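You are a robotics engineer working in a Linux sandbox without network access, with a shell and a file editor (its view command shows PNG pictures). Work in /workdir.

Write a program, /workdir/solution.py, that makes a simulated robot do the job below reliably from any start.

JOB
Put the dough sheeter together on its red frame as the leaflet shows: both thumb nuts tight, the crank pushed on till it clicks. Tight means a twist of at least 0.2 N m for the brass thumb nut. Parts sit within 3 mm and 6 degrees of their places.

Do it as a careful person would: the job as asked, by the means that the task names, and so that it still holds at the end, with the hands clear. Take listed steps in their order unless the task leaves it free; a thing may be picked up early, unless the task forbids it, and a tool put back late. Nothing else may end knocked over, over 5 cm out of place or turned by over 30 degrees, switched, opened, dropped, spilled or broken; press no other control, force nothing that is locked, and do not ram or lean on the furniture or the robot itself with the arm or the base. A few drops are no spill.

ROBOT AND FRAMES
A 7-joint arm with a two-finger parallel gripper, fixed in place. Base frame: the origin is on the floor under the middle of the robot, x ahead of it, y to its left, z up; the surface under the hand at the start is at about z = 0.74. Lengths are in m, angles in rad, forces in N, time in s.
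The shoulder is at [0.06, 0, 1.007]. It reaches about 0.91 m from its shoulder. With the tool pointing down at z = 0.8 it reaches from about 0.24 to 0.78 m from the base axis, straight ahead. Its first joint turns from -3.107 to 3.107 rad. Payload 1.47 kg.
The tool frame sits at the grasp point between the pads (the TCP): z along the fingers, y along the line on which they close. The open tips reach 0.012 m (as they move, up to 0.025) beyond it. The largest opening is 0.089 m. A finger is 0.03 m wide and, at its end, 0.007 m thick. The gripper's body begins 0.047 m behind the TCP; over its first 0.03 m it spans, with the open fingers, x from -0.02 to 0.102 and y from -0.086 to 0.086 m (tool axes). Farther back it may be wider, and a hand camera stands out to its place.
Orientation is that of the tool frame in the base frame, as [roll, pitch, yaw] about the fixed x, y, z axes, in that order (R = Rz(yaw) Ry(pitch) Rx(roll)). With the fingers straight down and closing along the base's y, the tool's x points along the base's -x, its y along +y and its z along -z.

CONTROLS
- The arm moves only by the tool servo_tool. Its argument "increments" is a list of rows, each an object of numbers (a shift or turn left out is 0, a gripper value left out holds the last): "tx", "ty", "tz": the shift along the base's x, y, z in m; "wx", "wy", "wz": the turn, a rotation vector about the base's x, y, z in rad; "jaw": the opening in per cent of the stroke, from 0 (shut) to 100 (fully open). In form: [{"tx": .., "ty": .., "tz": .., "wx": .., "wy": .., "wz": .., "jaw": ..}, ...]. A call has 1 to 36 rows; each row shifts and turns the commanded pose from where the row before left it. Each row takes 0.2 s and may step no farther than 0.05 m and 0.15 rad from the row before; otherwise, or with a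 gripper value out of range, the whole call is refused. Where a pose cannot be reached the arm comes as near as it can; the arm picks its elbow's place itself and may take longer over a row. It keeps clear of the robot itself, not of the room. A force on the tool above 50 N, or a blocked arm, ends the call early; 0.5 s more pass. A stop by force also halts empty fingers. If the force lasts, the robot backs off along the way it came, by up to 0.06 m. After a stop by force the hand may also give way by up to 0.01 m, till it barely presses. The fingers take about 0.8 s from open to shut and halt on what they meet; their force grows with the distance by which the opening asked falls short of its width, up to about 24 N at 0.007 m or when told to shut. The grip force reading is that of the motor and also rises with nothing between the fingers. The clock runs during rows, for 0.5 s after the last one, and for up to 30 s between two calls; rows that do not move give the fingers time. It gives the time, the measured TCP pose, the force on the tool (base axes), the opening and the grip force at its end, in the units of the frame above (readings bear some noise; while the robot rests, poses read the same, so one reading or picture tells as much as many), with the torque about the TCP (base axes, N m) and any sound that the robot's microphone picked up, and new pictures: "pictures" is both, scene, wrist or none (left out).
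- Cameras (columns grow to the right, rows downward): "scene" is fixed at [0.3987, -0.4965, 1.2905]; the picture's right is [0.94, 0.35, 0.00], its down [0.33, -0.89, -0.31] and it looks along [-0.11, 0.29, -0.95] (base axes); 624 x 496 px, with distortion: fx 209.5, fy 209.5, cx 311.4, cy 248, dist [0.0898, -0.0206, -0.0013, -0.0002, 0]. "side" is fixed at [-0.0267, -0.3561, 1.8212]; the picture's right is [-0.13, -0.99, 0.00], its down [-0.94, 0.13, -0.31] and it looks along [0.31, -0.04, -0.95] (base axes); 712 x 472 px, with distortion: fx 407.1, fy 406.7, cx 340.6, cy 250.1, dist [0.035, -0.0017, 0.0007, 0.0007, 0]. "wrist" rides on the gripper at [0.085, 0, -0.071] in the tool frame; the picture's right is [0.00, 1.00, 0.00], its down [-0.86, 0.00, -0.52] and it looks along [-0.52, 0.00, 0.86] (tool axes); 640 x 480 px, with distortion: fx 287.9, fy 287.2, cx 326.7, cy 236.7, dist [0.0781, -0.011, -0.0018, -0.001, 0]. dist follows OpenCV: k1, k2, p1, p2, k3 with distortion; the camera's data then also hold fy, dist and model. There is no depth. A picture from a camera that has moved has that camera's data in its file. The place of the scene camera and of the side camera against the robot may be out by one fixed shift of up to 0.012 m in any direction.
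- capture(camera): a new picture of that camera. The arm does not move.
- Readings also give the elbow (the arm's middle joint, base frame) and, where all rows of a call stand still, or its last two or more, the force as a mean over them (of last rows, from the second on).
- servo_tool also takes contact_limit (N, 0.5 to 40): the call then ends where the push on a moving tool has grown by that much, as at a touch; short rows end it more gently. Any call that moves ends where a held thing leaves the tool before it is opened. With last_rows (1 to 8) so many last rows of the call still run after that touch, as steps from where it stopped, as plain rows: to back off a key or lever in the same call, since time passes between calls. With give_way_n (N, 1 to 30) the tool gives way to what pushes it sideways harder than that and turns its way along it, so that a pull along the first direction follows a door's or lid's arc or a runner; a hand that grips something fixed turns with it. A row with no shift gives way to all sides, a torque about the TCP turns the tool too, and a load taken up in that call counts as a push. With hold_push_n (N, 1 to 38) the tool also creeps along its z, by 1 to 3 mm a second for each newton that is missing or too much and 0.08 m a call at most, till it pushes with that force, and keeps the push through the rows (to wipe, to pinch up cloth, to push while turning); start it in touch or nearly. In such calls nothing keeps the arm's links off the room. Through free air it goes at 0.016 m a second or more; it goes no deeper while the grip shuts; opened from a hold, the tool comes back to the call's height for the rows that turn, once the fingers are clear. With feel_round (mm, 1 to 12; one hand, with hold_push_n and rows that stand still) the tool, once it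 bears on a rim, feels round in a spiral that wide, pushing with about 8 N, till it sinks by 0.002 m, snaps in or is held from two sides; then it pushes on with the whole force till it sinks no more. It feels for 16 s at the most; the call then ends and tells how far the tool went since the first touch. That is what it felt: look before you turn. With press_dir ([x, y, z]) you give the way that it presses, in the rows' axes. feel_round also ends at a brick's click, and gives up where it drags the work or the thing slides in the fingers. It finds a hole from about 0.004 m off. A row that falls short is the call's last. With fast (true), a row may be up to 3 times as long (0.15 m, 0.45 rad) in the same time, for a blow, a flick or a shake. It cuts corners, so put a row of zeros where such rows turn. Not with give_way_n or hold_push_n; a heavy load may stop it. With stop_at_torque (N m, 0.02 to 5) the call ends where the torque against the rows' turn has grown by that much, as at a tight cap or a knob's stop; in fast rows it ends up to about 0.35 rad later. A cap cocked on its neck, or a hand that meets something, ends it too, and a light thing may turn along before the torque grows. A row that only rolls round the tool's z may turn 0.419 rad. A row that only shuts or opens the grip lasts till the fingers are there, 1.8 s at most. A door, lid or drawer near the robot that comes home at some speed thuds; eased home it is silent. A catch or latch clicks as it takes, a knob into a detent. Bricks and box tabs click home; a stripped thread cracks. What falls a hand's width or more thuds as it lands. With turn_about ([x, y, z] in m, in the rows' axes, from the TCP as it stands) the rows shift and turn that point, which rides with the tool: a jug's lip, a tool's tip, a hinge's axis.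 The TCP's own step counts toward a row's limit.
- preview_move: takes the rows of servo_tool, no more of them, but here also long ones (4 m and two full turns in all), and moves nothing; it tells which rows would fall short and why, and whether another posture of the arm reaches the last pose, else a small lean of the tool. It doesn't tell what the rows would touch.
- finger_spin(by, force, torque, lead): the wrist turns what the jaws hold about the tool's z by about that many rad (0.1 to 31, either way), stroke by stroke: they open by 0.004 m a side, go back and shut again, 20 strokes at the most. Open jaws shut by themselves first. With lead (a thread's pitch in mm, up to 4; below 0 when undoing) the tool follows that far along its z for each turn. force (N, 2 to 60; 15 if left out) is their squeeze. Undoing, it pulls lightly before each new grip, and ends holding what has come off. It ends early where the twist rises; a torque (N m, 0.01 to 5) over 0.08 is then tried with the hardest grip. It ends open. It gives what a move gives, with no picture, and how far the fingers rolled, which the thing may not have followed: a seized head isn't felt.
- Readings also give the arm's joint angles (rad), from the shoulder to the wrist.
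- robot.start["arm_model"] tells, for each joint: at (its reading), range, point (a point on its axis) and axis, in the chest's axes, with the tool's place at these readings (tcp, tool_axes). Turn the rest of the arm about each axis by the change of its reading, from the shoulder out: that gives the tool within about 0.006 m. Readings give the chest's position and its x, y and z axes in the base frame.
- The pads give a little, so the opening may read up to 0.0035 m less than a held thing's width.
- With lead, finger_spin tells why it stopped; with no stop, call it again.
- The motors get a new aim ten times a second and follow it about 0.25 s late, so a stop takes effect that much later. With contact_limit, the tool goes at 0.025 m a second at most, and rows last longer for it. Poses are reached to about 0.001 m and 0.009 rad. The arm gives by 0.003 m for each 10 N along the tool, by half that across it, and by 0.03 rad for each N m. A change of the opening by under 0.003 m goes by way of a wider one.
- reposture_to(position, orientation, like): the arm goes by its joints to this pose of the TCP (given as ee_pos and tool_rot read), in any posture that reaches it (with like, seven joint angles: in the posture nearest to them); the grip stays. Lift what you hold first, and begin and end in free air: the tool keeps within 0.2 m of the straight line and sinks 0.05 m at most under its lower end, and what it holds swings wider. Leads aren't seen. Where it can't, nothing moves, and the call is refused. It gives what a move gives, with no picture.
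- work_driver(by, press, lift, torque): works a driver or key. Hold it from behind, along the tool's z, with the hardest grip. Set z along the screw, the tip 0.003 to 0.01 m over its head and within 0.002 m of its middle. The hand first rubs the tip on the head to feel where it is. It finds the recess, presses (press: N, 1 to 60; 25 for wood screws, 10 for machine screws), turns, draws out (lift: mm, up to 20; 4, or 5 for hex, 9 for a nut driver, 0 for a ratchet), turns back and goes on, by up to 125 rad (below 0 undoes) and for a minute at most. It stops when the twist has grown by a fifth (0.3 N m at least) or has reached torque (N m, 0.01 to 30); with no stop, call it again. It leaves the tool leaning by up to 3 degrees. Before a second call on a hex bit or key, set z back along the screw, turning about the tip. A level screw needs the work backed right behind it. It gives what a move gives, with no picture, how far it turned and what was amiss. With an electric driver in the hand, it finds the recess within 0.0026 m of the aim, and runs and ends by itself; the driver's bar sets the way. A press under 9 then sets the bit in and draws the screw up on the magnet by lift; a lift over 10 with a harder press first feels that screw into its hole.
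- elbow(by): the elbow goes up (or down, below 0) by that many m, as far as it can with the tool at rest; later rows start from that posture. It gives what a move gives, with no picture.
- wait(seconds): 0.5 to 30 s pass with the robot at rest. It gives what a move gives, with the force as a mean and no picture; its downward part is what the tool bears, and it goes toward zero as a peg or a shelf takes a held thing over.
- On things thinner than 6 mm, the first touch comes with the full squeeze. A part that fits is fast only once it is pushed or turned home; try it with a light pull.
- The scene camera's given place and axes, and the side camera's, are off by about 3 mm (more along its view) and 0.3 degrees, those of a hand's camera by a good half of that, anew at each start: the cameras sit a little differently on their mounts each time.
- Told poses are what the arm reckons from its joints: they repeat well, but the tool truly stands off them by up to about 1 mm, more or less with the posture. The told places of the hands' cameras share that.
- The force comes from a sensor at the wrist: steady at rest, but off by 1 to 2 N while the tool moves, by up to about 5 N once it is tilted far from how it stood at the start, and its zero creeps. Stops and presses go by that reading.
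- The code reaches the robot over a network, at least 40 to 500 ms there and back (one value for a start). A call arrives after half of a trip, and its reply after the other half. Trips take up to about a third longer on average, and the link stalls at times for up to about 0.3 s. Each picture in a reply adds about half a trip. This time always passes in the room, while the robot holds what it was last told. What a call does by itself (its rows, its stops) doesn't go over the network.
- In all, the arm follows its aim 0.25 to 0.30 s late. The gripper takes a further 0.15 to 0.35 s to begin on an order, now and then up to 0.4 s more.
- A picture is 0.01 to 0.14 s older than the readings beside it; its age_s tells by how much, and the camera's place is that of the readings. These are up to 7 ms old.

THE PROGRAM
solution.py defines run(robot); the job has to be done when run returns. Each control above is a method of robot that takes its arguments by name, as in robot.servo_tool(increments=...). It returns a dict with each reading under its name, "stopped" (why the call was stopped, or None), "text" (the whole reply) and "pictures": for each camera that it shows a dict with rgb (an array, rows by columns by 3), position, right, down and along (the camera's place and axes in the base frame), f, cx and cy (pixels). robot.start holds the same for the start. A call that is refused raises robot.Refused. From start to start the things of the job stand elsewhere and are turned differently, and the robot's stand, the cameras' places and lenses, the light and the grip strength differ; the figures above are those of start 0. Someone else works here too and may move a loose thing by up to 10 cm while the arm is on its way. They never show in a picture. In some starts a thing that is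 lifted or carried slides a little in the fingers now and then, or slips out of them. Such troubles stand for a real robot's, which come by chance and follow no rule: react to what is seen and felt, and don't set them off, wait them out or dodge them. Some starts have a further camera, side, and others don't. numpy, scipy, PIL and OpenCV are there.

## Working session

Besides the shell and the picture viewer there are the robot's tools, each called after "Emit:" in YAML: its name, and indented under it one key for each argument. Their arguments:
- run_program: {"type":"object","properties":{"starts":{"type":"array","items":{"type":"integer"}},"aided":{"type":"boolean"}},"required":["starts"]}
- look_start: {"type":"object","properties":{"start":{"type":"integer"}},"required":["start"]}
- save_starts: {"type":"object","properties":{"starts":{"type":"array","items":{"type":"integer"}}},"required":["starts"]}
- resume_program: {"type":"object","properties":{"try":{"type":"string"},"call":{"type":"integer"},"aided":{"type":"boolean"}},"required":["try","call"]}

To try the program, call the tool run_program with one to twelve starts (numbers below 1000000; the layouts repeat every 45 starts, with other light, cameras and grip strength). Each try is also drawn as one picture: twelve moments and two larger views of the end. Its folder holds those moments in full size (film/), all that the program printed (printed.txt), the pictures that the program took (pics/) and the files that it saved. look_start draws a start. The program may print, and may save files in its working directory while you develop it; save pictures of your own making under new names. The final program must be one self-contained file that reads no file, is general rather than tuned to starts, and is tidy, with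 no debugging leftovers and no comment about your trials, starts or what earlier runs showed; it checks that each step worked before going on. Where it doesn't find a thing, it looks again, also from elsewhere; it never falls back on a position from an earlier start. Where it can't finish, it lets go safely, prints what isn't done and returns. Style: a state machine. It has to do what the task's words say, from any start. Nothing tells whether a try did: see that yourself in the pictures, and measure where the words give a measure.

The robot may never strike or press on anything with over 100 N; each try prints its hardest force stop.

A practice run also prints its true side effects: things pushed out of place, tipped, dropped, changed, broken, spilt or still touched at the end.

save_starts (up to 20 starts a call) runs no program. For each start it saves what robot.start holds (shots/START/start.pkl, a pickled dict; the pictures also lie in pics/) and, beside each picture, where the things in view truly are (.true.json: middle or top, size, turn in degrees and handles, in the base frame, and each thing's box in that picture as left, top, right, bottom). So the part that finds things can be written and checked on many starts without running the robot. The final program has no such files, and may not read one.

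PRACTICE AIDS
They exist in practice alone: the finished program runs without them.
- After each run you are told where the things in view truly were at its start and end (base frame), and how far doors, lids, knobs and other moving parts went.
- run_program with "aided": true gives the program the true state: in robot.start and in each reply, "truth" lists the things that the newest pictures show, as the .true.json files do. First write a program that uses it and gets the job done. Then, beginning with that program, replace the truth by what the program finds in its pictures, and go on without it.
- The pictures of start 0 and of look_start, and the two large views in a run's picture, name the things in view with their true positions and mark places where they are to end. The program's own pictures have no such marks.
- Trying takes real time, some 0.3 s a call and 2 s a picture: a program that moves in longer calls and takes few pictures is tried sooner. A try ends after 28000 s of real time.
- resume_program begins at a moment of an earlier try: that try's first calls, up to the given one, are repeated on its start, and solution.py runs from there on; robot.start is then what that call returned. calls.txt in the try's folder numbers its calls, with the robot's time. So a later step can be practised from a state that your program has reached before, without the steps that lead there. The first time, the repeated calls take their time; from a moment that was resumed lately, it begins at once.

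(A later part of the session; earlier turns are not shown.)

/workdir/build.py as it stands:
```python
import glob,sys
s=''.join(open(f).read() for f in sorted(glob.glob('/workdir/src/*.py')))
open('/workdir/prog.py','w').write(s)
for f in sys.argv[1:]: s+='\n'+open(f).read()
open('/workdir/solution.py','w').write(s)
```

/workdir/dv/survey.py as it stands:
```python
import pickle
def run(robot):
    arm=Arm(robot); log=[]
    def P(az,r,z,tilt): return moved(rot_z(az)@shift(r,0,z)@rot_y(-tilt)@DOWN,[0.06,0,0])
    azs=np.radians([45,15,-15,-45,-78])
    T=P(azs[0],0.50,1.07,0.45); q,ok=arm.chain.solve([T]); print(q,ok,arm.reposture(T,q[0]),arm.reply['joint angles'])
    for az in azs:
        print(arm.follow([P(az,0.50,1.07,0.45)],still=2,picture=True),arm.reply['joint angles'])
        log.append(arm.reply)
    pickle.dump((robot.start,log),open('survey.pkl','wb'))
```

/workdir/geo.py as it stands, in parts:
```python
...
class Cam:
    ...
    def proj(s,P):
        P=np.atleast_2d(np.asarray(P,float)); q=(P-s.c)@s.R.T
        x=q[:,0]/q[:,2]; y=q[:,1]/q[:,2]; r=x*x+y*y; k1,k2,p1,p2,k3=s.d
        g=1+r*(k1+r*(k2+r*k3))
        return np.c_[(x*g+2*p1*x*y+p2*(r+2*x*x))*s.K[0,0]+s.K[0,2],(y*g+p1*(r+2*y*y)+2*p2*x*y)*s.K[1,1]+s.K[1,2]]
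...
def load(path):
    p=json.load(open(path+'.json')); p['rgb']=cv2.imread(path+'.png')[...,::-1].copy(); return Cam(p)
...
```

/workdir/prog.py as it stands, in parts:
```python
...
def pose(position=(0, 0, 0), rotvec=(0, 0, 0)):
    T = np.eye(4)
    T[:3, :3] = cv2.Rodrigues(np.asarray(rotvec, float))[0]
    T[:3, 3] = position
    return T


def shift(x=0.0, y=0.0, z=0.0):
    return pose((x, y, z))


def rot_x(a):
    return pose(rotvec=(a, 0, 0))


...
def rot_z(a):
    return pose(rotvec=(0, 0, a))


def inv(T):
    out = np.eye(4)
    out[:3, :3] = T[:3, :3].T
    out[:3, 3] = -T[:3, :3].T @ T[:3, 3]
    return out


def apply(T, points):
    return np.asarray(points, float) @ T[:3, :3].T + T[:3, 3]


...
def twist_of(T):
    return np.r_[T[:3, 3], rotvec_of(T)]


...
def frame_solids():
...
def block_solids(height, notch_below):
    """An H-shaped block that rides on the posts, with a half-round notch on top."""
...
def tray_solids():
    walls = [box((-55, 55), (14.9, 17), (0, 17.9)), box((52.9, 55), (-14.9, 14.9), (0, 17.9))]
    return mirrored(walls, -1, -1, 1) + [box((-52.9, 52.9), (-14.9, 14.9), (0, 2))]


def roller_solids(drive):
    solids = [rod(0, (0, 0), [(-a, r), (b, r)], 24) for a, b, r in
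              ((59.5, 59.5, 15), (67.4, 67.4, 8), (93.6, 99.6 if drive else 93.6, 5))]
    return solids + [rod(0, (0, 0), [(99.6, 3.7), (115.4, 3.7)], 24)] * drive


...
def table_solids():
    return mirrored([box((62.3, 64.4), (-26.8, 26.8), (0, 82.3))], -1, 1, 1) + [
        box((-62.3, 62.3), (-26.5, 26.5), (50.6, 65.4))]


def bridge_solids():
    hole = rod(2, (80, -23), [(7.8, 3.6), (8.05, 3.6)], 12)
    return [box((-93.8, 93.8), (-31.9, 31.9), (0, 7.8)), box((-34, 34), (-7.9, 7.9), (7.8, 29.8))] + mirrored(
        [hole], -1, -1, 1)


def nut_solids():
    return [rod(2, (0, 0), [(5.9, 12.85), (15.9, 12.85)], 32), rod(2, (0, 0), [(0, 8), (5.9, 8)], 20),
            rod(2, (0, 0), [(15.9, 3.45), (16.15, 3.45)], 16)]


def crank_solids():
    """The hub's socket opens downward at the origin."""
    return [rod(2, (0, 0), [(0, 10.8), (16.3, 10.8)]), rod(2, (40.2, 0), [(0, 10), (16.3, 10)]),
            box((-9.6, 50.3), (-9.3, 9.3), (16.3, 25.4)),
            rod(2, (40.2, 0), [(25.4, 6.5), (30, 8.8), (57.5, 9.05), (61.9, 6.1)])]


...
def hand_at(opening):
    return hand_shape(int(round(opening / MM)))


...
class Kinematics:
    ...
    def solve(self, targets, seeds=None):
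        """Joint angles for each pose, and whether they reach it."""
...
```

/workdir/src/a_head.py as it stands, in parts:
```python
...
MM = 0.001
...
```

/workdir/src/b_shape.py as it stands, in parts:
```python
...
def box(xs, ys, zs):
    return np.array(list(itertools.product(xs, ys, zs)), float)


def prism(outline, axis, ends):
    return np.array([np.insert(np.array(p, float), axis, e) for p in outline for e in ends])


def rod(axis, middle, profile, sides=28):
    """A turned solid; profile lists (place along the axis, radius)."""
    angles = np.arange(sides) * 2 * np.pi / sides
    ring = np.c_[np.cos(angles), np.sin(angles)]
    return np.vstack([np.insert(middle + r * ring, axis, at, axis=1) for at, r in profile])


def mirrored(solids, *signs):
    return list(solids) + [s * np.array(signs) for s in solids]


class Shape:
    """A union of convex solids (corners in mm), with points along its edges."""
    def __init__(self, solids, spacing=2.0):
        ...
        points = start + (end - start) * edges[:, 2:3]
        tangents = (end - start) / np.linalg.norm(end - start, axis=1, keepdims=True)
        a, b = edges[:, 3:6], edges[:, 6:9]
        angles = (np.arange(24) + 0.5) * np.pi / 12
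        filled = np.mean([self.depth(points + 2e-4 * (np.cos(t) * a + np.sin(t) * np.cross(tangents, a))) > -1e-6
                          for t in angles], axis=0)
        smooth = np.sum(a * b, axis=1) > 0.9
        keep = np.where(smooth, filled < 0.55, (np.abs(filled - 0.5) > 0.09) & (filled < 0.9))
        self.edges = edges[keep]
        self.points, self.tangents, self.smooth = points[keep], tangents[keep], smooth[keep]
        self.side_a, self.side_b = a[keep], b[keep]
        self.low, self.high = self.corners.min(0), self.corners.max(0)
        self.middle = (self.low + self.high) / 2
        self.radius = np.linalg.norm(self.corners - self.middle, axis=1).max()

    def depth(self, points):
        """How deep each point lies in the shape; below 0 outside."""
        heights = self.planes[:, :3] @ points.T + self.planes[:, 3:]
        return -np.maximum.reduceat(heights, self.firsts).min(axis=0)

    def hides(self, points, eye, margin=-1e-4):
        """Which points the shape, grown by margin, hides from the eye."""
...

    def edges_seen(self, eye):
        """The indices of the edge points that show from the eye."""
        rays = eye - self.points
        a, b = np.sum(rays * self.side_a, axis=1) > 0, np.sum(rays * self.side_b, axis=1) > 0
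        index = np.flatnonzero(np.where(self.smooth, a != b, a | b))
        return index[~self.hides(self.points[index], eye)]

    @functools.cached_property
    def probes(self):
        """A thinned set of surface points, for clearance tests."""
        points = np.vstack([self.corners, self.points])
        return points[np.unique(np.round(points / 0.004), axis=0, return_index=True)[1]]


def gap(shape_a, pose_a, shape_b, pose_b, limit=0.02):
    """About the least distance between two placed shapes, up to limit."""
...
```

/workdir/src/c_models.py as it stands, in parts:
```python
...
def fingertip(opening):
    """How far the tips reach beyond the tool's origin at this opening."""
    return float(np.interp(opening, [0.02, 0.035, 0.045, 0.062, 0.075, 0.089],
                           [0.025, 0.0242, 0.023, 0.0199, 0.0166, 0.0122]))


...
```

View /workdir/tmp/m1.png

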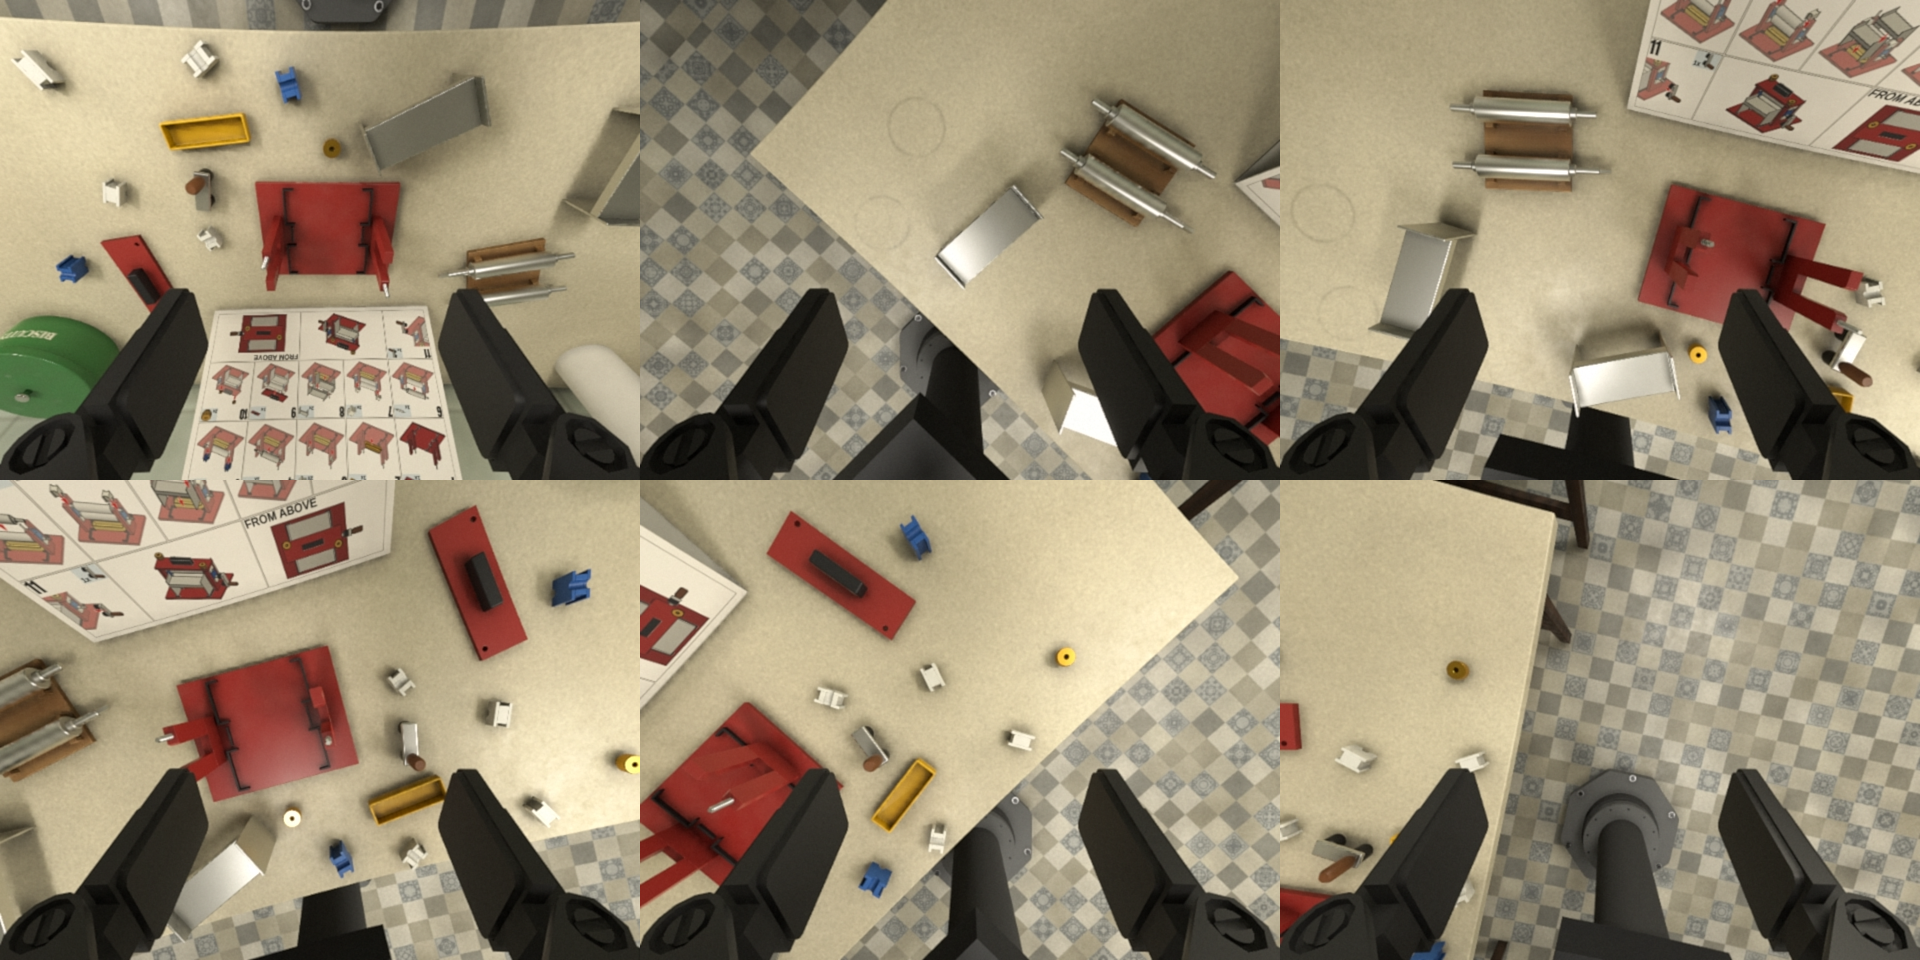

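View /workdir/tmp/m8.png

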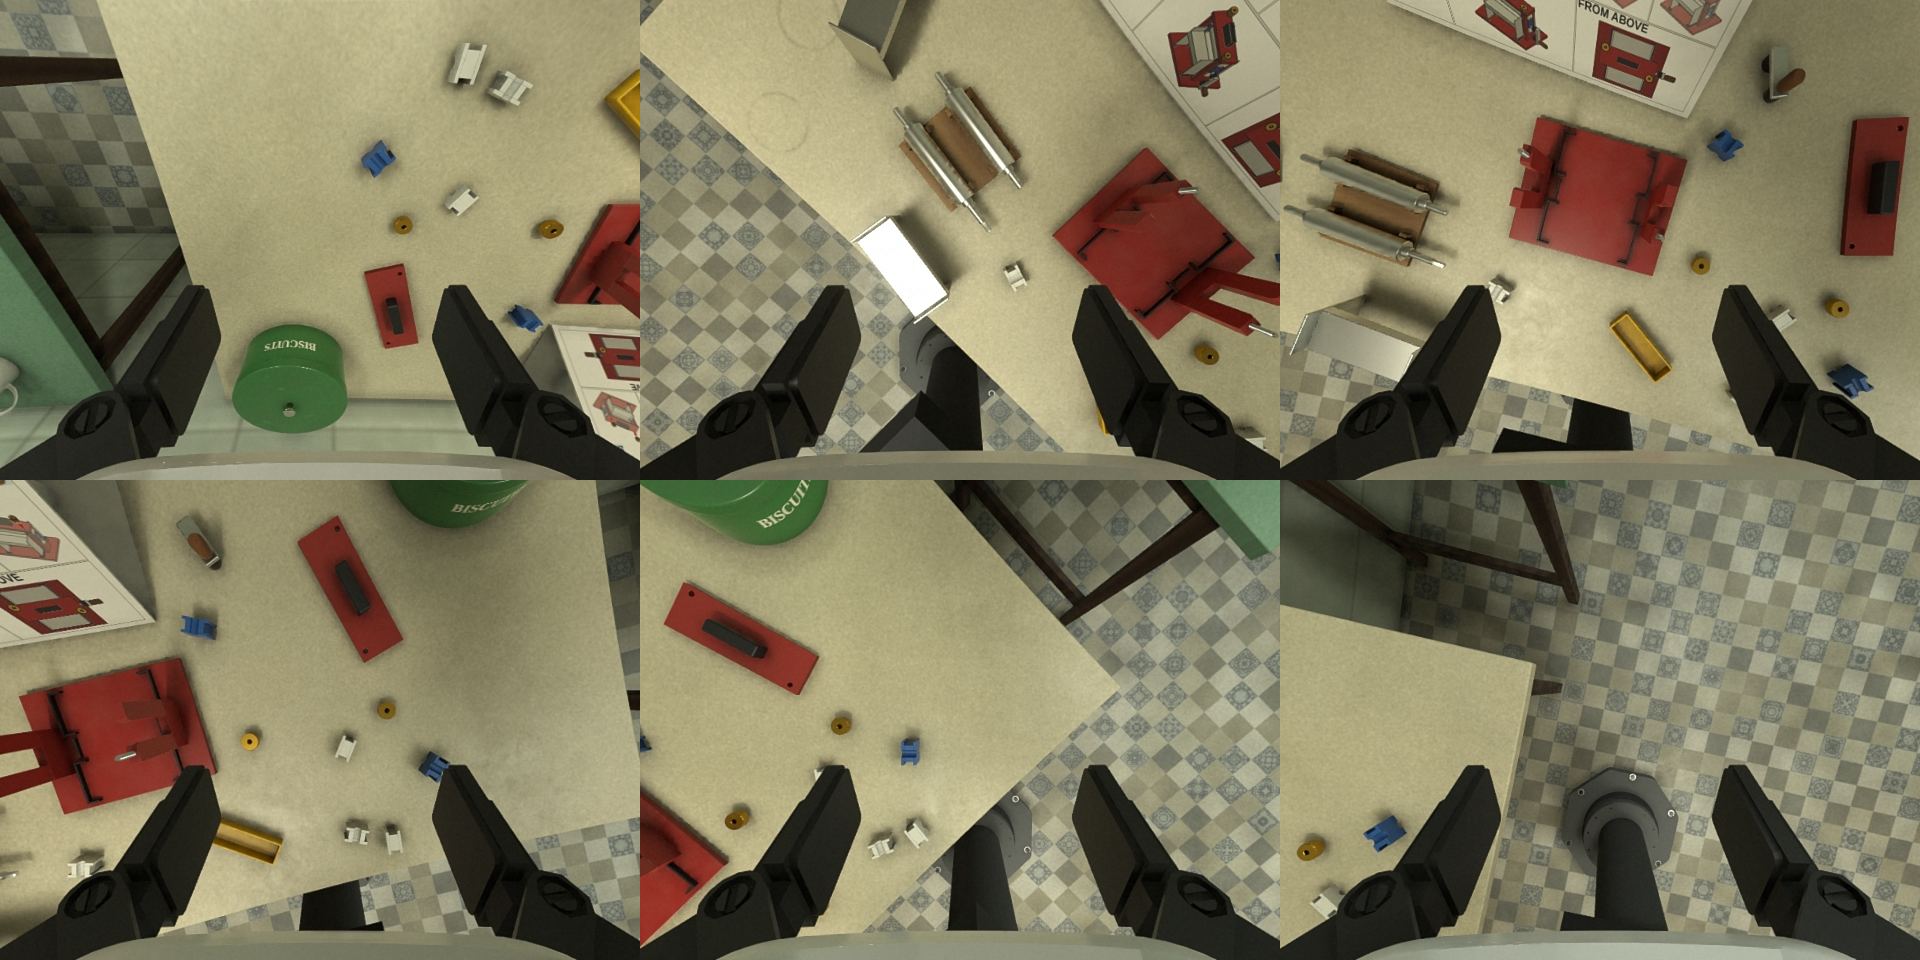

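```bash
cd /workdir; ls -ld --time-style=full-iso runs/007* | awk '{print $7,$9}'; python3 -c "
import json,pickle
t=json.load(open('shots/1/pics/000_side.true.json'))
for x in (t if isinstance(t,list) else t.get('things',t)): print(str(x)[:260])
s,log=pickle.load(open('runs/007_start1/survey.pkl','rb'))
p=log[0]['pictures']['wrist']; print({k:v for k,v in p.items() if k!='rgb'}); print(log[0]['text'][:1500])
"
```

```text
18:27:38.960257056 runs/007_start0
18:28:20.316255199 runs/007_start1
18:27:37.796257109 runs/007_start10
18:27:38.184257091 runs/007_start11
18:28:21.540255144 runs/007_start12
18:27:58.072256198 runs/007_start13
18:27:39.504257032 runs/007_start2
18:28:20.768255179 runs/007_start3
18:28:01.128256061 runs/007_start6
18:27:54.384256364 runs/007_start7
18:27:56.976256247 runs/007_start8
18:28:24.060255031 runs/007_start9
{'name': 'sheeter frame', 'centre': [0.558, -0.05, 0.81], 'size': [0.22, 0.176, 0.14], 'yaw': -90.0, 'tilt': 0, 'foot_top_z': [0.74, 0.88], 'box': [293, 178, 396, 273]}
{'name': 'crumb tray', 'centre': [0.399, -0.214, 0.749], 'size': [0.111, 0.035, 0.018], 'yaw': 97.0, 'tilt': 0, 'foot_top_z': [0.74, 0.758], 'box': [332, 288, 375, 322]}
{'name': 'long drive roller', 'centre': [0.615, 0.248, 0.763], 'size': [0.03, 0.03, 0.21], 'yaw': 13.0, 'tilt': 90, 'foot_top_z': [0.747, 0.779]}
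{'name': 'short roller', 'centre': [0.682, 0.275, 0.763], 'size': [0.03, 0.03, 0.188], 'yaw': 13.0, 'tilt': 90, 'foot_top_z': [0.747, 0.779], 'box': [257, 112, 315, 140]}
{'name': 'white bearing block', 'centre': [0.569, -0.245, 0.75], 'size': [0.021, 0.034, 0.02], 'yaw': 117.0, 'tilt': 0, 'foot_top_z': [0.74, 0.76], 'box': [398, 257, 408, 273]}
{'name': 'white bearing block', 'centre': [0.489, -0.366, 0.75], 'size': [0.021, 0.034, 0.02], 'yaw': -110.0, 'tilt': 180, 'foot_top_z': [0.74, 0.76], 'box': [413, 308, 429, 324]}
{'name': 'blue gap block', 'centre': [0.341, -0.098, 0.756], 'size': [0.021, 0.034, 0.032], 'yaw': 105.0, 'tilt': 0, 'foot_top_z': [0.74, 0.771], 'box': [298, 284, 312, 302]}
{'name': 'feed table', 'centre': [0.382, 0.061, 0.781], 'size': [0.13, 0.054, 0.082], 'yaw': 115.0, 'tilt': 0, 'foot_top_z': [0.74, 0.822], 'box': [241, 221, 297, 262]}
{'name': 'white bearing block', 'centre': [0.318, -0.202, 0.75], 'size': [0.021, 0.034, 0.02], 'yaw': 36.0, 'tilt': 0, 'foot_top_z': [0.74, 0.76], 'box': [323, 320, 336, 330]}
{'name': 'white bearing block', 'centre': [0.337, -0.392, 0.75], 'size': [0.021, 0.034, 0.02], 'yaw': -60.0, 'tilt': 180, 'foot_top_z': [0.74, 0.76], 'box': [387, 360, 398, 376]}
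{'name': 'blue gap block', 'centre': [0.628, -0.48, 0.756], 'size': [0.021, 0.034, 0.032], 'yaw': -101.0, 'tilt': 0, 'foot_top_z': [0.74, 0.771], 'box': [480, 294, 498, 311]}
{'name': 'feed table', 'centre': [0.441, 0.341, 0.781], 'size': [0.13, 0.054, 0.082], 'yaw': 177.0, 'tilt': 0, 'foot_top_z': [0.74, 0.822], 'box': [181, 144, 218, 189]}
{'name': 'top bridge', 'centre': [0.666, -0.376, 0.755], 'size': [0.188, 0.064, 0.03], 'yaw': 11.0, 'tilt': 0, 'foot_top_z': [0.74, 0.77], 'box': [438, 235, 490, 305]}
{'name': 'brass thumb nut', 'centre': [0.378, -0.517, 0.748], 'size': [0.026, 0.026, 0.017], 'yaw': 165.0, 'tilt': 0, 'foot_top_z': [0.74, 0.757], 'box': [437, 382, 449, 394]}
{'name': 'brass thumb nut', 'centre': [0.418, -0.045, 0.748], 'size': [0.026, 0.026, 0.017], 'yaw': -50.0, 'tilt': 0, 'foot_top_z': [0.74, 0.757], 'box': [304, 254, 314, 265]}
{'name': 'crank', 'centre': [0.482, -0.235, 0.771], 'size': [0.062, 0.022, 0.062], 'yaw': 170.0, 'tilt': 0, 'foot_top_z': [0.74, 0.802], 'box': [368, 275, 391, 296]}
{'position': array([0.4459, 0.3867, 1.1709]), 'right': array([ 7.051e-01, -7.091e-01, -2.000e-04]), 'down': array([-0.7059, -0.7019,  0.0955]), 'along': array([-0.0679, -0.0672, -0.9954]), 'f': 287.9, 'cx': 326.7, 'cy': 236.7, 'fy': 287.2, 'dist': array([ 0.0781, -0.011 , -0.0018, -0.001 ,  0.    ]), 'model': 'radial', 'age_s': 0.042}
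t: 4.8
ee_pos: [0.4136, 0.3536, 1.0704]
tool_rot: [-3.141, -0.449, 0.784]
wrist_force: [0.0, -0.4, -0.1]
mean force: [-0.04, -0.58, -0.26]
ft_torque: [0.06, 0.0, 0.02]
gripper_width: 0.0887
finger_force: 0.0
joint angles: [0.761, -0.258, 0.023, 2.176, 0.009, 0.775, -0.003]
elbow: [0.0421, -0.0158, 1.304]
joints allow a turn about the tool's z of: [3.665, -3.142]
chest position: [-0.0, -0.0, 1.0069]
chest axes: [[1.0, 0.0, 0.0], [0.0, 1.0, 0.0], [0.0, 0.0, 1.0]]
```

View /workdir/runs/007_start6/film.png

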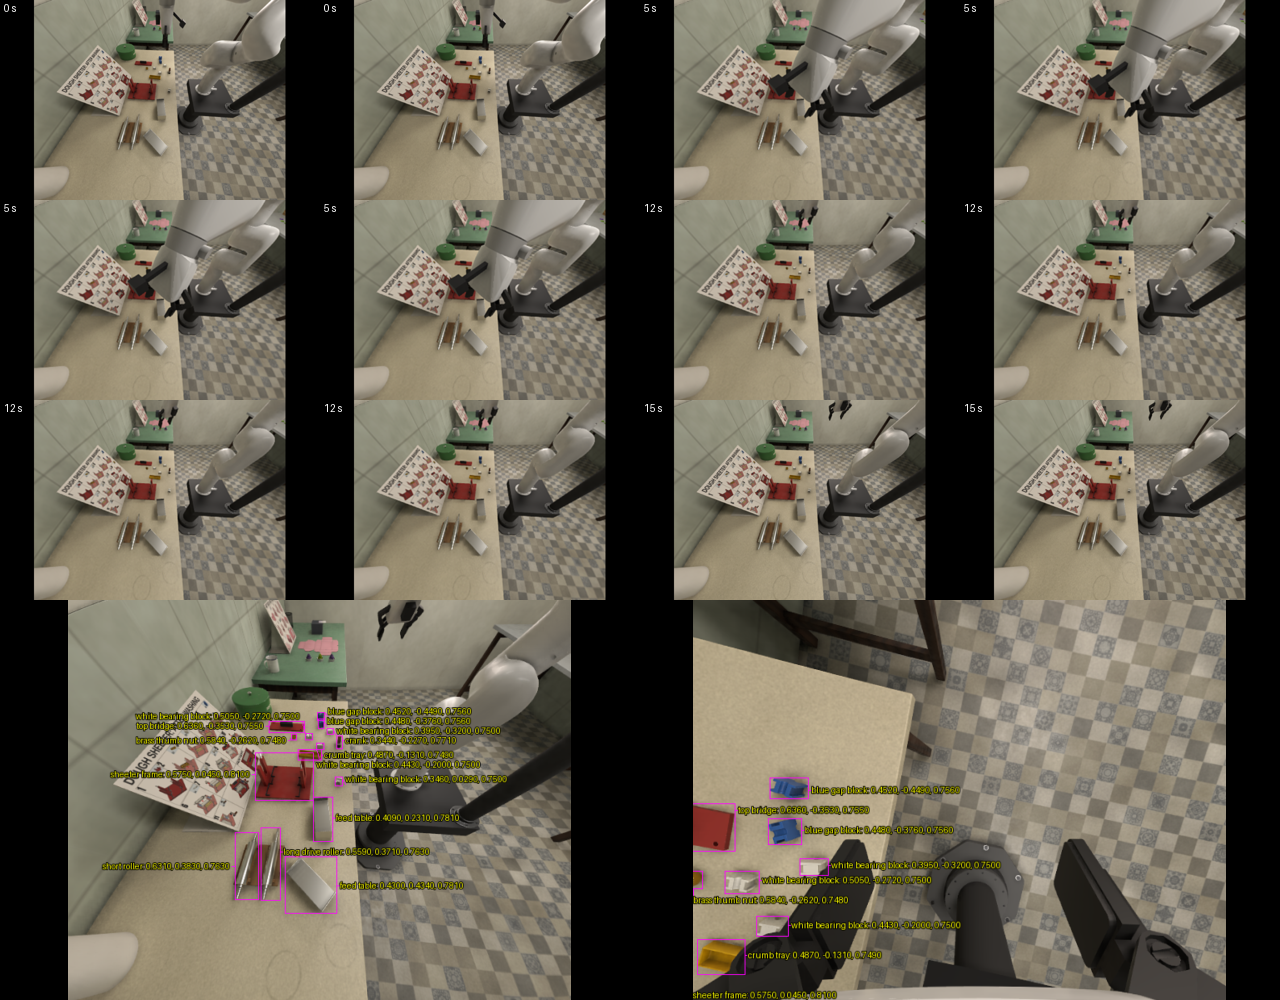

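```bash
cd /workdir; python3 - <<'E'
import re
s=open('src/b_shape.py').read()
s=s.replace('''        self.edges = edges[keep]
''','''        keep = np.random.default_rng(0).permutation(np.flatnonzero(keep))
        self.edges = edges[keep]
''')
s=s.replace('''    def edges_seen(self, eye):
        """The indices of the edge points that show from the eye."""''','''    def edges_seen(self, eye, most=900):
        """The indices of edge points that show from the eye."""''')
s=s.replace("np.where(self.smooth, a != b, a | b))\n","np.where(self.smooth, a != b, a | b))[:most]\n")
s=s.replace('''    @functools.cached_property
    def probes(self):''','''    @functools.cached_property
    def inner(self):
        """Points spread through the shape's volume."""
        points = np.random.default_rng(0).uniform(self.low, self.high, (3000, 3))
        return points[self.depth(points) > 0][:60]

    @functools.cached_property
    def probes(self):''')
open('src/b_shape.py','w').write(s)
E
cat > src/d_vision.py <<'E'


# ---------------------------------------------------------------- pictures

@functools.cache
def undistortion(lens, size):
    fx, fy, cx, cy = lens[:4]
    K = np.array([[fx, 0, cx], [0, fy, cy], [0, 0, 1]])
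    return cv2.initUndistortRectifyMap(K, np.array(lens[4:]), None, K, size, cv2.CV_32F)


def blur(image, sigma):
    return cv2.GaussianBlur(image, (0, 0), sigma)


def disc(radius):
    return cv2.getStructuringElement(cv2.MORPH_ELLIPSE, (2 * radius + 1, 2 * radius + 1))


def ramp(values, low, high):
    return np.clip((values - low) / (high - low), 0, 1)


class View:
    """A picture of the hand camera, freed of distortion, with the camera's pose."""

    def __init__(self, picture, camera_error, tool, opening):
        lens = (picture["f"], picture["fy"], picture["cx"], picture["cy"], *np.ravel(picture["dist"]).tolist())
        self.height, self.width = picture["rgb"].shape[:2]
        columns, rows = undistortion(lens, (self.width, self.height))
        self.focal, self.centre = np.array(lens[:2]), np.array(lens[2:4])
        self.image = blur(cv2.remap(picture["rgb"].astype(np.float32), columns, rows, cv2.INTER_CUBIC), 0.5)
        inside = (columns > 1) & (columns < self.width - 2) & (rows > 1) & (rows < 0.92 * self.height)
        self.usable = cv2.erode(inside.astype(np.uint8), disc(3)) > 0
        self.told = pose(picture["position"])
        self.told[:3, :3] = Rotation.from_matrix(
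            np.array([picture["right"], picture["down"], picture["along"]]).T).as_matrix()
        self.pose = self.told @ camera_error
        self.tool, self.hand = tool, hand_at(opening)

    @property
    def eye(self):
        return self.pose[:3, 3]

    def pixels(self, points):
        local = apply(inv(self.pose), points)
        return local[..., :2] / np.maximum(local[..., 2:], 0.005) * self.focal + self.centre

    def on_level(self, pixels, z):
        """Where the rays through these pixels meet the height z."""
        flat = (np.atleast_2d(pixels) - self.centre) / self.focal
        rays = np.c_[flat, np.ones(len(flat))] @ self.pose[:3, :3].T
        return self.eye + rays * (z - self.eye[2]) / np.minimum(rays[:, 2:], -0.05)

    def at(self, image, pixels):
        """The image's values at these pixels, and 0 outside it."""
        u, v = np.round(pixels).astype(int).T
        inside = (u >= 0) & (u < self.width) & (v >= 0) & (v < self.height)
        return image[v * inside, u * inside] * inside

    def silhouette(self, shape, T, grow=0):
        mask = np.zeros((self.height, self.width), np.uint8)
        for solid in shape.solids:
            points = apply(T, solid)
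            if apply(inv(self.pose), points)[:, 2].min() > 0.005:
                cv2.fillConvexPoly(mask, cv2.convexHull(self.pixels(points).round().astype(np.int32)), 1)
        return cv2.dilate(mask, disc(grow)) > 0

    @functools.cached_property
    def clear(self):
        """The pixels that the hand does not cover."""
        return self.usable & ~self.silhouette(self.hand, self.tool, 6)

    @functools.cached_property
    def slopes(self):
        smooth = blur(self.image, 0.5)
        return [cv2.Sobel(smooth, cv2.CV_32F, dx, 1 - dx, scale=1 / 8) for dx in (1, 0)]

    @functools.cached_property
    def steepness(self):
        return np.sqrt((self.slopes[0] ** 2 + self.slopes[1] ** 2).sum(axis=2))

    @functools.cached_property
    def edge_maps(self):
        """For each of twelve directions, how well each pixel passes for an edge across it."""
        gx, gy = self.slopes
        xx, xy, yy = ((a * b).sum(axis=2) for a, b in ((gx, gx), (gx, gy), (gy, gy)))
        maps = []
        for angle in np.arange(12) * np.pi / 12:
            c, s = np.float32(np.cos(angle)), np.float32(np.sin(angle))
            square = np.maximum(c * c * xx + 2 * c * s * xy + s * s * yy, 0)
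            across, along = np.sqrt(square), np.sqrt(np.maximum(xx + yy - square, 0))
            line = cv2.line(np.zeros((3, 3), np.uint8), (round(1 - c), round(1 - s)), (round(1 + c), round(1 + s)), 1)
            crest = across / (cv2.dilate(across, line) + 1e-3)
            straight = ramp(across / (across + along + 1e-3), 0.55, 0.75)
            maps.append(ramp(across, 2.5, 9) * straight * ramp(crest, 0.45, 0.9))
        return np.array(maps)

    def outline(self, shape, T, blockers=(), most=900):
        """The shape's edge points that show: their indices, pixels and normals, and their share of all."""
        index = shape.edges_seen(apply(inv(T), self.eye), most)
        points = apply(T, shape.points[index])
        pixels = self.pixels(points)
        keep = self.at(self.usable, pixels) & ((points - self.eye) @ self.pose[:3, 2] > 0.03)
        for other, place, margin in [(self.hand, self.tool, 0.0015)] + [(s, P, -2e-4) for s, P in blockers]:
            if keep.any():
                keep[keep] = ~other.hides(apply(inv(place), points[keep]), apply(inv(place), self.eye), margin)
        share = keep.sum() / max(len(keep), 1)
        index, points, pixels = index[keep], points[keep], pixels[keep]
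        along = self.pixels(points + 1e-4 * shape.tangents[index] @ T[:3, :3].T) - pixels
        normals = along[:, ::-1] * [1, -1] / (np.linalg.norm(along, axis=1, keepdims=True) + 1e-12)
        return index, pixels, normals, share

    def nearest_edges(self, pixels, normals, reach):
        """How far along each normal the picture's nearest edge lies, and how strong it is."""
        steps = np.arange(-reach - 1.5, reach + 1.51, 0.5)
        line = pixels[:, None] + normals[:, None] * steps[None, :, None]
        profile = 0
        for aside in (-1.5, 0, 1.5):
            spots = (line + aside * (normals[:, ::-1] * [-1, 1])[:, None]).astype(np.float32)
            profile = profile + cv2.remap(self.image, spots[..., 0], spots[..., 1], cv2.INTER_CUBIC) / 3
        slope, steps = np.linalg.norm(profile[:, 2:] - profile[:, :-2], axis=2), steps[2:-2]
        before, here, after = slope[:, :-2], slope[:, 1:-1], slope[:, 2:]
        merit = (here >= np.maximum(before, after)) * np.minimum(here, 25) * np.exp(-(steps / reach) ** 2)
        pick = np.arange(len(pixels)), merit.argmax(axis=1)
        a, b, c = before[pick], here[pick], after[pick]
        offsets = steps[pick[1]] + np.clip(0.25 * (a - c) / np.minimum(a - 2 * b + c, -1e-6), -0.5, 0.5)
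        return offsets, b * (merit[pick] > 0)

    def equations(self, shape, T, blockers, reach):
        """The normal equations for a small (shift, turn) of T in its own axes."""
        index, pixels, normals, _ = self.outline(shape, T, blockers)
        if len(index) == 0:
            return np.zeros((6, 6)), np.zeros(6)
        offsets, strengths = self.nearest_edges(pixels, normals, reach)
        weights = ramp(strengths, 3, 13) / (1 + (offsets / (0.35 * reach)) ** 2)
        seen = inv(self.pose) @ T
        local = apply(seen, shape.points[index])
        flat = normals * self.focal / local[:, 2:]
        pull = np.c_[flat, -np.sum(flat * local[:, :2], axis=1) / local[:, 2]] @ seen[:3, :3]
        J = np.c_[pull, np.cross(shape.points[index], pull)]
        return J.T @ (J * weights[:, None]), J.T @ (weights * offsets)

    def support(self, shape, T, blockers=()):
        """The share of the showing edges that the picture bears out, and the share that shows."""
        _, pixels, normals, share = self.outline(shape, T, blockers, 400)
        if len(pixels) < 8:
            return 0.0, 0.0
        u, v = np.round(pixels).astype(int).T
        return float(self.edge_maps[direction_bins(normals), v, u].mean()), share


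def direction_bins(normals):
    return np.round(np.arctan2(normals[:, 1], normals[:, 0]) * 12 / np.pi).astype(int) % 12


def level_freedom(T, slide=0.01, turn=0.3):
    """Prior weights, in the axes of T, for a thing that can only slide and turn on a level surface."""
    axes = np.kron(np.eye(2), T[:3, :3])
    return axes.T @ np.diag(np.array([slide, slide, 1e-4, 1e-3, 1e-3, turn]) ** -2.0) @ axes


def fit(shape, start, views, prior, blockers=(), reaches=(3, 2, 2, 1.5, 1.5)):
    """The pose near start at which the shape's edges lie on those in the pictures."""
    T = start
    for reach in reaches:
        H, g = prior.copy(), -prior @ twist_of(inv(start) @ T)
        for view in views:
            dH, dg = view.equations(shape, T, blockers, reach)
            H, g = H + dH, g + dg
        step = np.linalg.solve(H, g)
        T = T @ pose(step[:3], step[3:])
    return T
E
python3 build.py dv/survey.py
cat > tmp/data.py <<'E'
import sys; sys.path.insert(0,'/workdir')
from prog import *
import pickle,json,glob
STARTS=[0,1,2,3,6,7,8,9,10,11,12,13]
def toolof(r):
    T=pose(r['ee_pos']); T[:3,:3]=Rotation.from_euler('xyz',r['tool_rot']).as_matrix(); return T
def viewof(r,err=np.eye(4)): return View(r['pictures']['wrist'],err,toolof(r),r['gripper_width'])
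def survey(s):
    st,log=pickle.load(open(sorted(glob.glob(f'/workdir/runs/*_start{s}/survey.pkl'))[-1],'rb'))
    return st,[viewof(r) for r in log]
def truth(s):
    best={}
    L=max((json.load(open(f)) for f in glob.glob(f'/workdir/shots/{s}/pics/*.true.json')),key=len)
    out=[]
    for t in L:
        n=t['name']; c=t['centre']; T=pose((c[0],c[1],0.74),(0,0,np.radians(t['yaw'])))
        k={'sheeter frame':'frame','crumb tray':'tray','long drive roller':'drive','short roller':'idler','white bearing block':'white','blue gap block':'blue','feed table':'table','top bridge':'bridge','brass thumb nut':'nut','crank':'crank'}[n]
        if k=='white' and t['tilt']>90: T=T@shift(0,0,0.02)@rot_x(np.pi)
        if k=='crank': T=T@shift(-0.02)
        if k=='drive': T=T@rot_z(-np.pi/2)@shift(-0.011,0,0.0227)
        if k=='idler': T=T@rot_z(-np.pi/2)@shift(0,0,0.0227)
        out.append((k,T))
    return out
SH=dict(frame=Shape(frame_solids()),tray=Shape(tray_solids()),drive=Shape(roller_solids(True)),idler=Shape(roller_solids(False)),white=Shape(block_solids(20,False),1),blue=Shape(block_solids(31.5,True),1),table=Shape(table_solids()),bridge=Shape(bridge_solids()),nut=Shape(nut_solids(),1),crank=Shape(crank_solids(),1.5))
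def overlay(v,items,k=1,box=None,gain=1):
    im=np.clip(v.image*gain,0,255).astype(np.uint8); x0,y0=0,0
    if box is not None: x0,y0,x1,y1=box; im=im[y0:y1,x0:x1]
    im=cv2.resize(im,None,fx=k,fy=k,interpolation=cv2.INTER_CUBIC)
    for it in items:
        S,T=it[:2]; _,px,n,_=v.outline(S,T,it[2] if len(it)>2 else ())
        for p in px:
            q=(p-[x0,y0]+0.5)*k-0.5; cv2.circle(im,(int(q[0]*16),int(q[1]*16)),8,(0,255,0),-1,cv2.LINE_AA,4)
    return im
def save(ims,cols,f='/workdir/tmp/a.png'):
    ims=list(ims)
    while len(ims)%cols: ims.append(ims[0]*0)
    cv2.imwrite(f,np.vstack([np.hstack(ims[i:i+cols]) for i in range(0,len(ims),cols)])[...,::-1])
E
cat > tmp/t1.py <<'E'
from data import *
import time,collections
R=collections.defaultdict(list); C=collections.defaultdict(list); E=collections.defaultdict(list)
for s in STARTS:
    st,vs=survey(s); tr=truth(s); t0=time.time()
    v=vs[2]; m=(blur(v.steepness,2)<2.5)&v.clear; n,lab,stt,_=cv2.connectedComponentsWithStats(m.astype(np.uint8)); tc=np.median(v.image[lab==1+stt[1:,4].argmax()],0)
    print(s,len(tr),tc.round(),np.percentile(v.steepness[lab==1+stt[1:,4].argmax()],[50,90,99]).round(1),end=' ')
    for i,(k,T) in enumerate(tr):
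        bl=[(SH[a],b) for j,(a,b) in enumerate(tr) if j!=i and np.linalg.norm((b-T)[:2,3])<0.25]
        F=fit(SH[k],T,vs,level_freedom(T),bl); d=twist_of(inv(T)@F); E[k].append([np.linalg.norm(d[:3])*1e3,np.degrees(abs(d[5]))])
        for v in vs:
            a,b=v.support(SH[k],F,bl)
            if b>0.8:
                R[k].append(a); px=v.pixels(apply(F,SH[k].inner)).round().astype(int); px=px[v.at(v.clear,px)]; c=np.log((v.image[px[:,1],px[:,0]]+4)/(tc+4))
                C[k].append(np.median(np.c_[c[:,0]-c[:,1],c[:,2]-c[:,1],c[:,1]],0))
    print(round(time.time()-t0,1))
for k in R: print(k,len(R[k]),'sup',np.percentile(R[k],[0,10,50,90]).round(2),'err',np.median(E[k],0).round(1),np.max(E[k],0).round(1),'uvl',np.percentile(C[k],[3,50,97],axis=0).T.round(2).tolist())
E
cd tmp; python3 t1.py
```

```text
Traceback (most recent call last):
  File "/workdir/tmp/t1.py", line 5, in <module>
    st,vs=survey(s); tr=truth(s); t0=time.time()
                        ~~~~~^^^
  File "/workdir/tmp/data.py", line 16, in truth
    n=t['name']; c=t['centre']; T=pose((c[0],c[1],0.74),(0,0,np.radians(t['yaw'])))
      ~^^^^^^^^
TypeError: string indices must be integers, not 'str'
```

```bash
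cd /workdir; head -c 300 shots/1/pics/000_side.true.json; echo; sed -i "s/L=max((json.load(open(f)) for/L=max((json.load(open(f))['things'] for/" tmp/data.py; cd tmp; python3 t1.py
```

```text
{"time_s": 0.0, "things": [{"name": "sheeter frame", "centre": [0.558, -0.05, 0.81], "size": [0.22, 0.176, 0.14], "yaw": -90.0, "tilt": 0, "foot_top_z": [0.74, 0.88], "box": [293, 178, 396, 273]}, {"name": "crumb tray", "centre": [0.399, -0.214, 0.749], "size": [0.111, 0.035, 0.018], "yaw": 97.0, "t
0 16 [153. 141. 110.] [1.9 3.2 4.2] 0.7
1 16 [180. 166. 132.] [1.8 3.1 4.1] 0.7
2 16 [132. 133. 112.] [1.9 3.2 4.1] 0.7
3 16 [139.  53.  44.] [1.4 2.3 3.2] 0.7
6 16 [166. 154. 124.] [1.9 3.1 4.1] 0.7
7 16 [185. 173. 141.] [1.8 3.1 4. ] 0.8
8 16 [149. 143. 108.] [1.9 3.2 4.2] 0.5
9 16 [161. 158. 133.] [1.8 3.1 4.2] 0.5
10 16 [143. 137. 112.] [1.9 3.2 4.2] 0.4
11 16 [148.  51.  44.] [1.9 3.2 4.2] 0.4
12 16 [126.  49.  44.] [1.9 3.1 4.1] 0.4
13 16 [183. 171. 142.] [1.8 3.1 4.1] 0.5
```

```bash
cd /workdir; python3 - <<'E'
s=open('src/c_models.py').read()
i=s.index('@functools.cache\ndef hand_shape')
s=s[:i]+'''@functools.cache
def hand_shape(opening_mm, whole):
    """The fingers and, if whole, the gripper's body, the camera and the wrist, in tool axes."""
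    pad, tip = opening_mm / 2, fingertip(opening_mm * MM) / MM
    outline = [(-11, tip), (11, tip), (15, tip - 4), (15, tip - 43), (-15, tip - 43), (-15, tip - 4)]
    elbow = min(pad + 44, 86)
    finger = [prism(outline, 1, (pad, pad + 6.8)), box((-9, 9), (pad + 6.8, pad + 13), (tip - 43, tip - 19)),
              prism([(pad, tip - 42), (pad + 16, tip - 41), (elbow, tip - 66), (elbow, -80), (35, -95),
                     (10, -70)], 0, (-17, 17))]
    body = [box((-20, 20), (-36, 36), (-45, -77)),
            np.vstack([box((-20, 20), (-40, 40), (-70,)), box((-40, 40), (-52, 52), (-110, -150))]),
            box((66, 102), (-25, 25), (-97, -55)), box((-56, -34), (-26, 26), (-128, -72)),
            prism([(30, -130), (40, -130), (80, -88), (70, -84)], 1, (-6, 6)),
            rod(2, (0, 0), [(-290, 55), (-150, 50)], 8)]
    return Shape(mirrored(finger, 1, -1, 1) + body * whole, spacing=5)


def hand_at(opening, whole=True):
    return hand_shape(int(round(opening / MM)), whole)
'''
open('src/c_models.py','w').write(s)
s=open('src/d_vision.py').read()
s=s.replace("tool, hand_at(opening)","tool, hand_at(opening, whole=False)")
open('src/d_vision.py','w').write(s)
E
python3 build.py dv/survey.py; cd tmp; sed -i 's/blur(v.steepness,2)<2.5/blur(v.steepness,2)<4/' t1.py; python3 t1.py
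```

```text
0 16 [156. 142. 112.] [2.5 4.4 6.1] 1.4
1 16 [194. 181. 146.] [2.3 4.1 5.8] 1.4
2 16 [160. 160. 140.] [2.5 4.5 6.3] 1.4
3 16 [192. 178. 139.] [2.6 4.6 6.3] 1.3
6 16 [175. 163. 133.] [2.1 3.8 5.4] 1.4
7 16 [183. 171. 139.] [2.  3.6 5.2] 1.4
8 16 [156. 150. 113.] [2.3 4.1 5.8] 1.3
9 16 [175. 170. 147.] [2.4 4.3 6. ] 1.5
10 16 [170. 162. 136.] [2.4 4.4 6.1] 1.5
11 16 [197. 178. 145.] [2.8 4.8 6.5] 1.5
12 16 [158. 153. 125.] [2.7 4.7 6.4] 1.4
13 16 [184. 172. 143.] [2.2 4.  5.7] 1.8
frame 23 sup [0.25 0.36 0.55 0.66] err [1.3 0.2] [2.8 0.5] uvl [[0.76, 0.85, 0.92], [0.03, 0.05, 0.08], [-1.49, -1.29, -1.02]]
tray 18 sup [0.29 0.41 0.59 0.7 ] err [1.1 0.2] [2.8 1.2] uvl [[0.17, 0.21, 0.26], [-0.96, -0.74, -0.62], [-0.89, -0.52, -0.16]]
drive 25 sup [0.19 0.29 0.49 0.57] err [1.6 0.2] [3.5 1. ] uvl [[-0.04, -0.03, -0.02], [0.03, 0.04, 0.06], [-0.61, -0.32, -0.16]]
idler 25 sup [0.18 0.31 0.42 0.53] err [1.7 0.1] [2.9 0.3] uvl [[-0.04, -0.03, -0.02], [0.03, 0.04, 0.06], [-0.49, -0.3, -0.16]]
white 116 sup [0.15 0.24 0.47 0.64] err [1.2 0.4] [3.  3.3] uvl [[-0.04, -0.03, -0.02], [0.05, 0.09, 0.12], [-0.32, 0.1, 0.35]]
blue 57 sup [0.12 0.26 0.5  0.66] err [1.5 0.7] [2.9 2.9] uvl [[-0.49, -0.38, -0.25], [0.43, 0.55, 0.62], [-1.07, -0.76, -0.46]]
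table 34 sup [0.28 0.37 0.53 0.7 ] err [1.7 0.5] [3.  1.8] uvl [[-0.09, -0.04, -0.03], [0.06, 0.12, 0.23], [-0.58, 0.03, 0.52]]
bridge 24 sup [0.25 0.37 0.78 0.86] err [1.4 0.3] [3.5 0.5] uvl [[0.65, 0.84, 0.89], [0.03, 0.05, 0.09], [-1.43, -1.29, -1.11]]
nut 55 sup [0.11 0.23 0.72 0.86] err [1.3 1.6] [4.1 6.5] uvl [[0.04, 0.2, 0.22], [-1.04, -0.9, -0.6], [-0.88, -0.59, 0.34]]
crank 25 sup [0.31 0.34 0.51 0.64] err [1.2 0.6] [3.4 2. ] uvl [[-0.0, 0.03, 0.24], [-0.17, -0.0, 0.04], [-1.12, -0.63, -0.47]]
```

```bash
cd /workdir/tmp; cat > t2.py <<'E'
from data import *
sys.path.insert(0,'/workdir'); import geo
ims=[]
for s in [0,1,2,3,6,8,10,11]:
    st=pickle.load(open(f'/workdir/shots/{s}/start.pkl','rb')); p=st['pictures']; c=geo.Cam(p.get('side',p['scene']))
    xs=np.linspace(1.15,-0.15,434); ys=np.linspace(0.95,-0.95,634)
    P=np.array([[x,y,0.74] for x in xs for y in ys]); uv=c.proj(P).reshape(434,634,2).astype(np.float32)
    im=cv2.remap(c.rgb,uv[...,0],uv[...,1],cv2.INTER_LINEAR); cv2.putText(im,str(s),(5,20),0,0.7,(255,255,0),2)
    for k,T in truth(s): cv2.circle(im,(int((0.95-T[1,3])/0.003),int((1.15-T[0,3])/0.003)),3,(0,255,0),-1)
    ims.append(im)
save(ims,3)
E
python3 t2.py
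```

```text
(no output)
```

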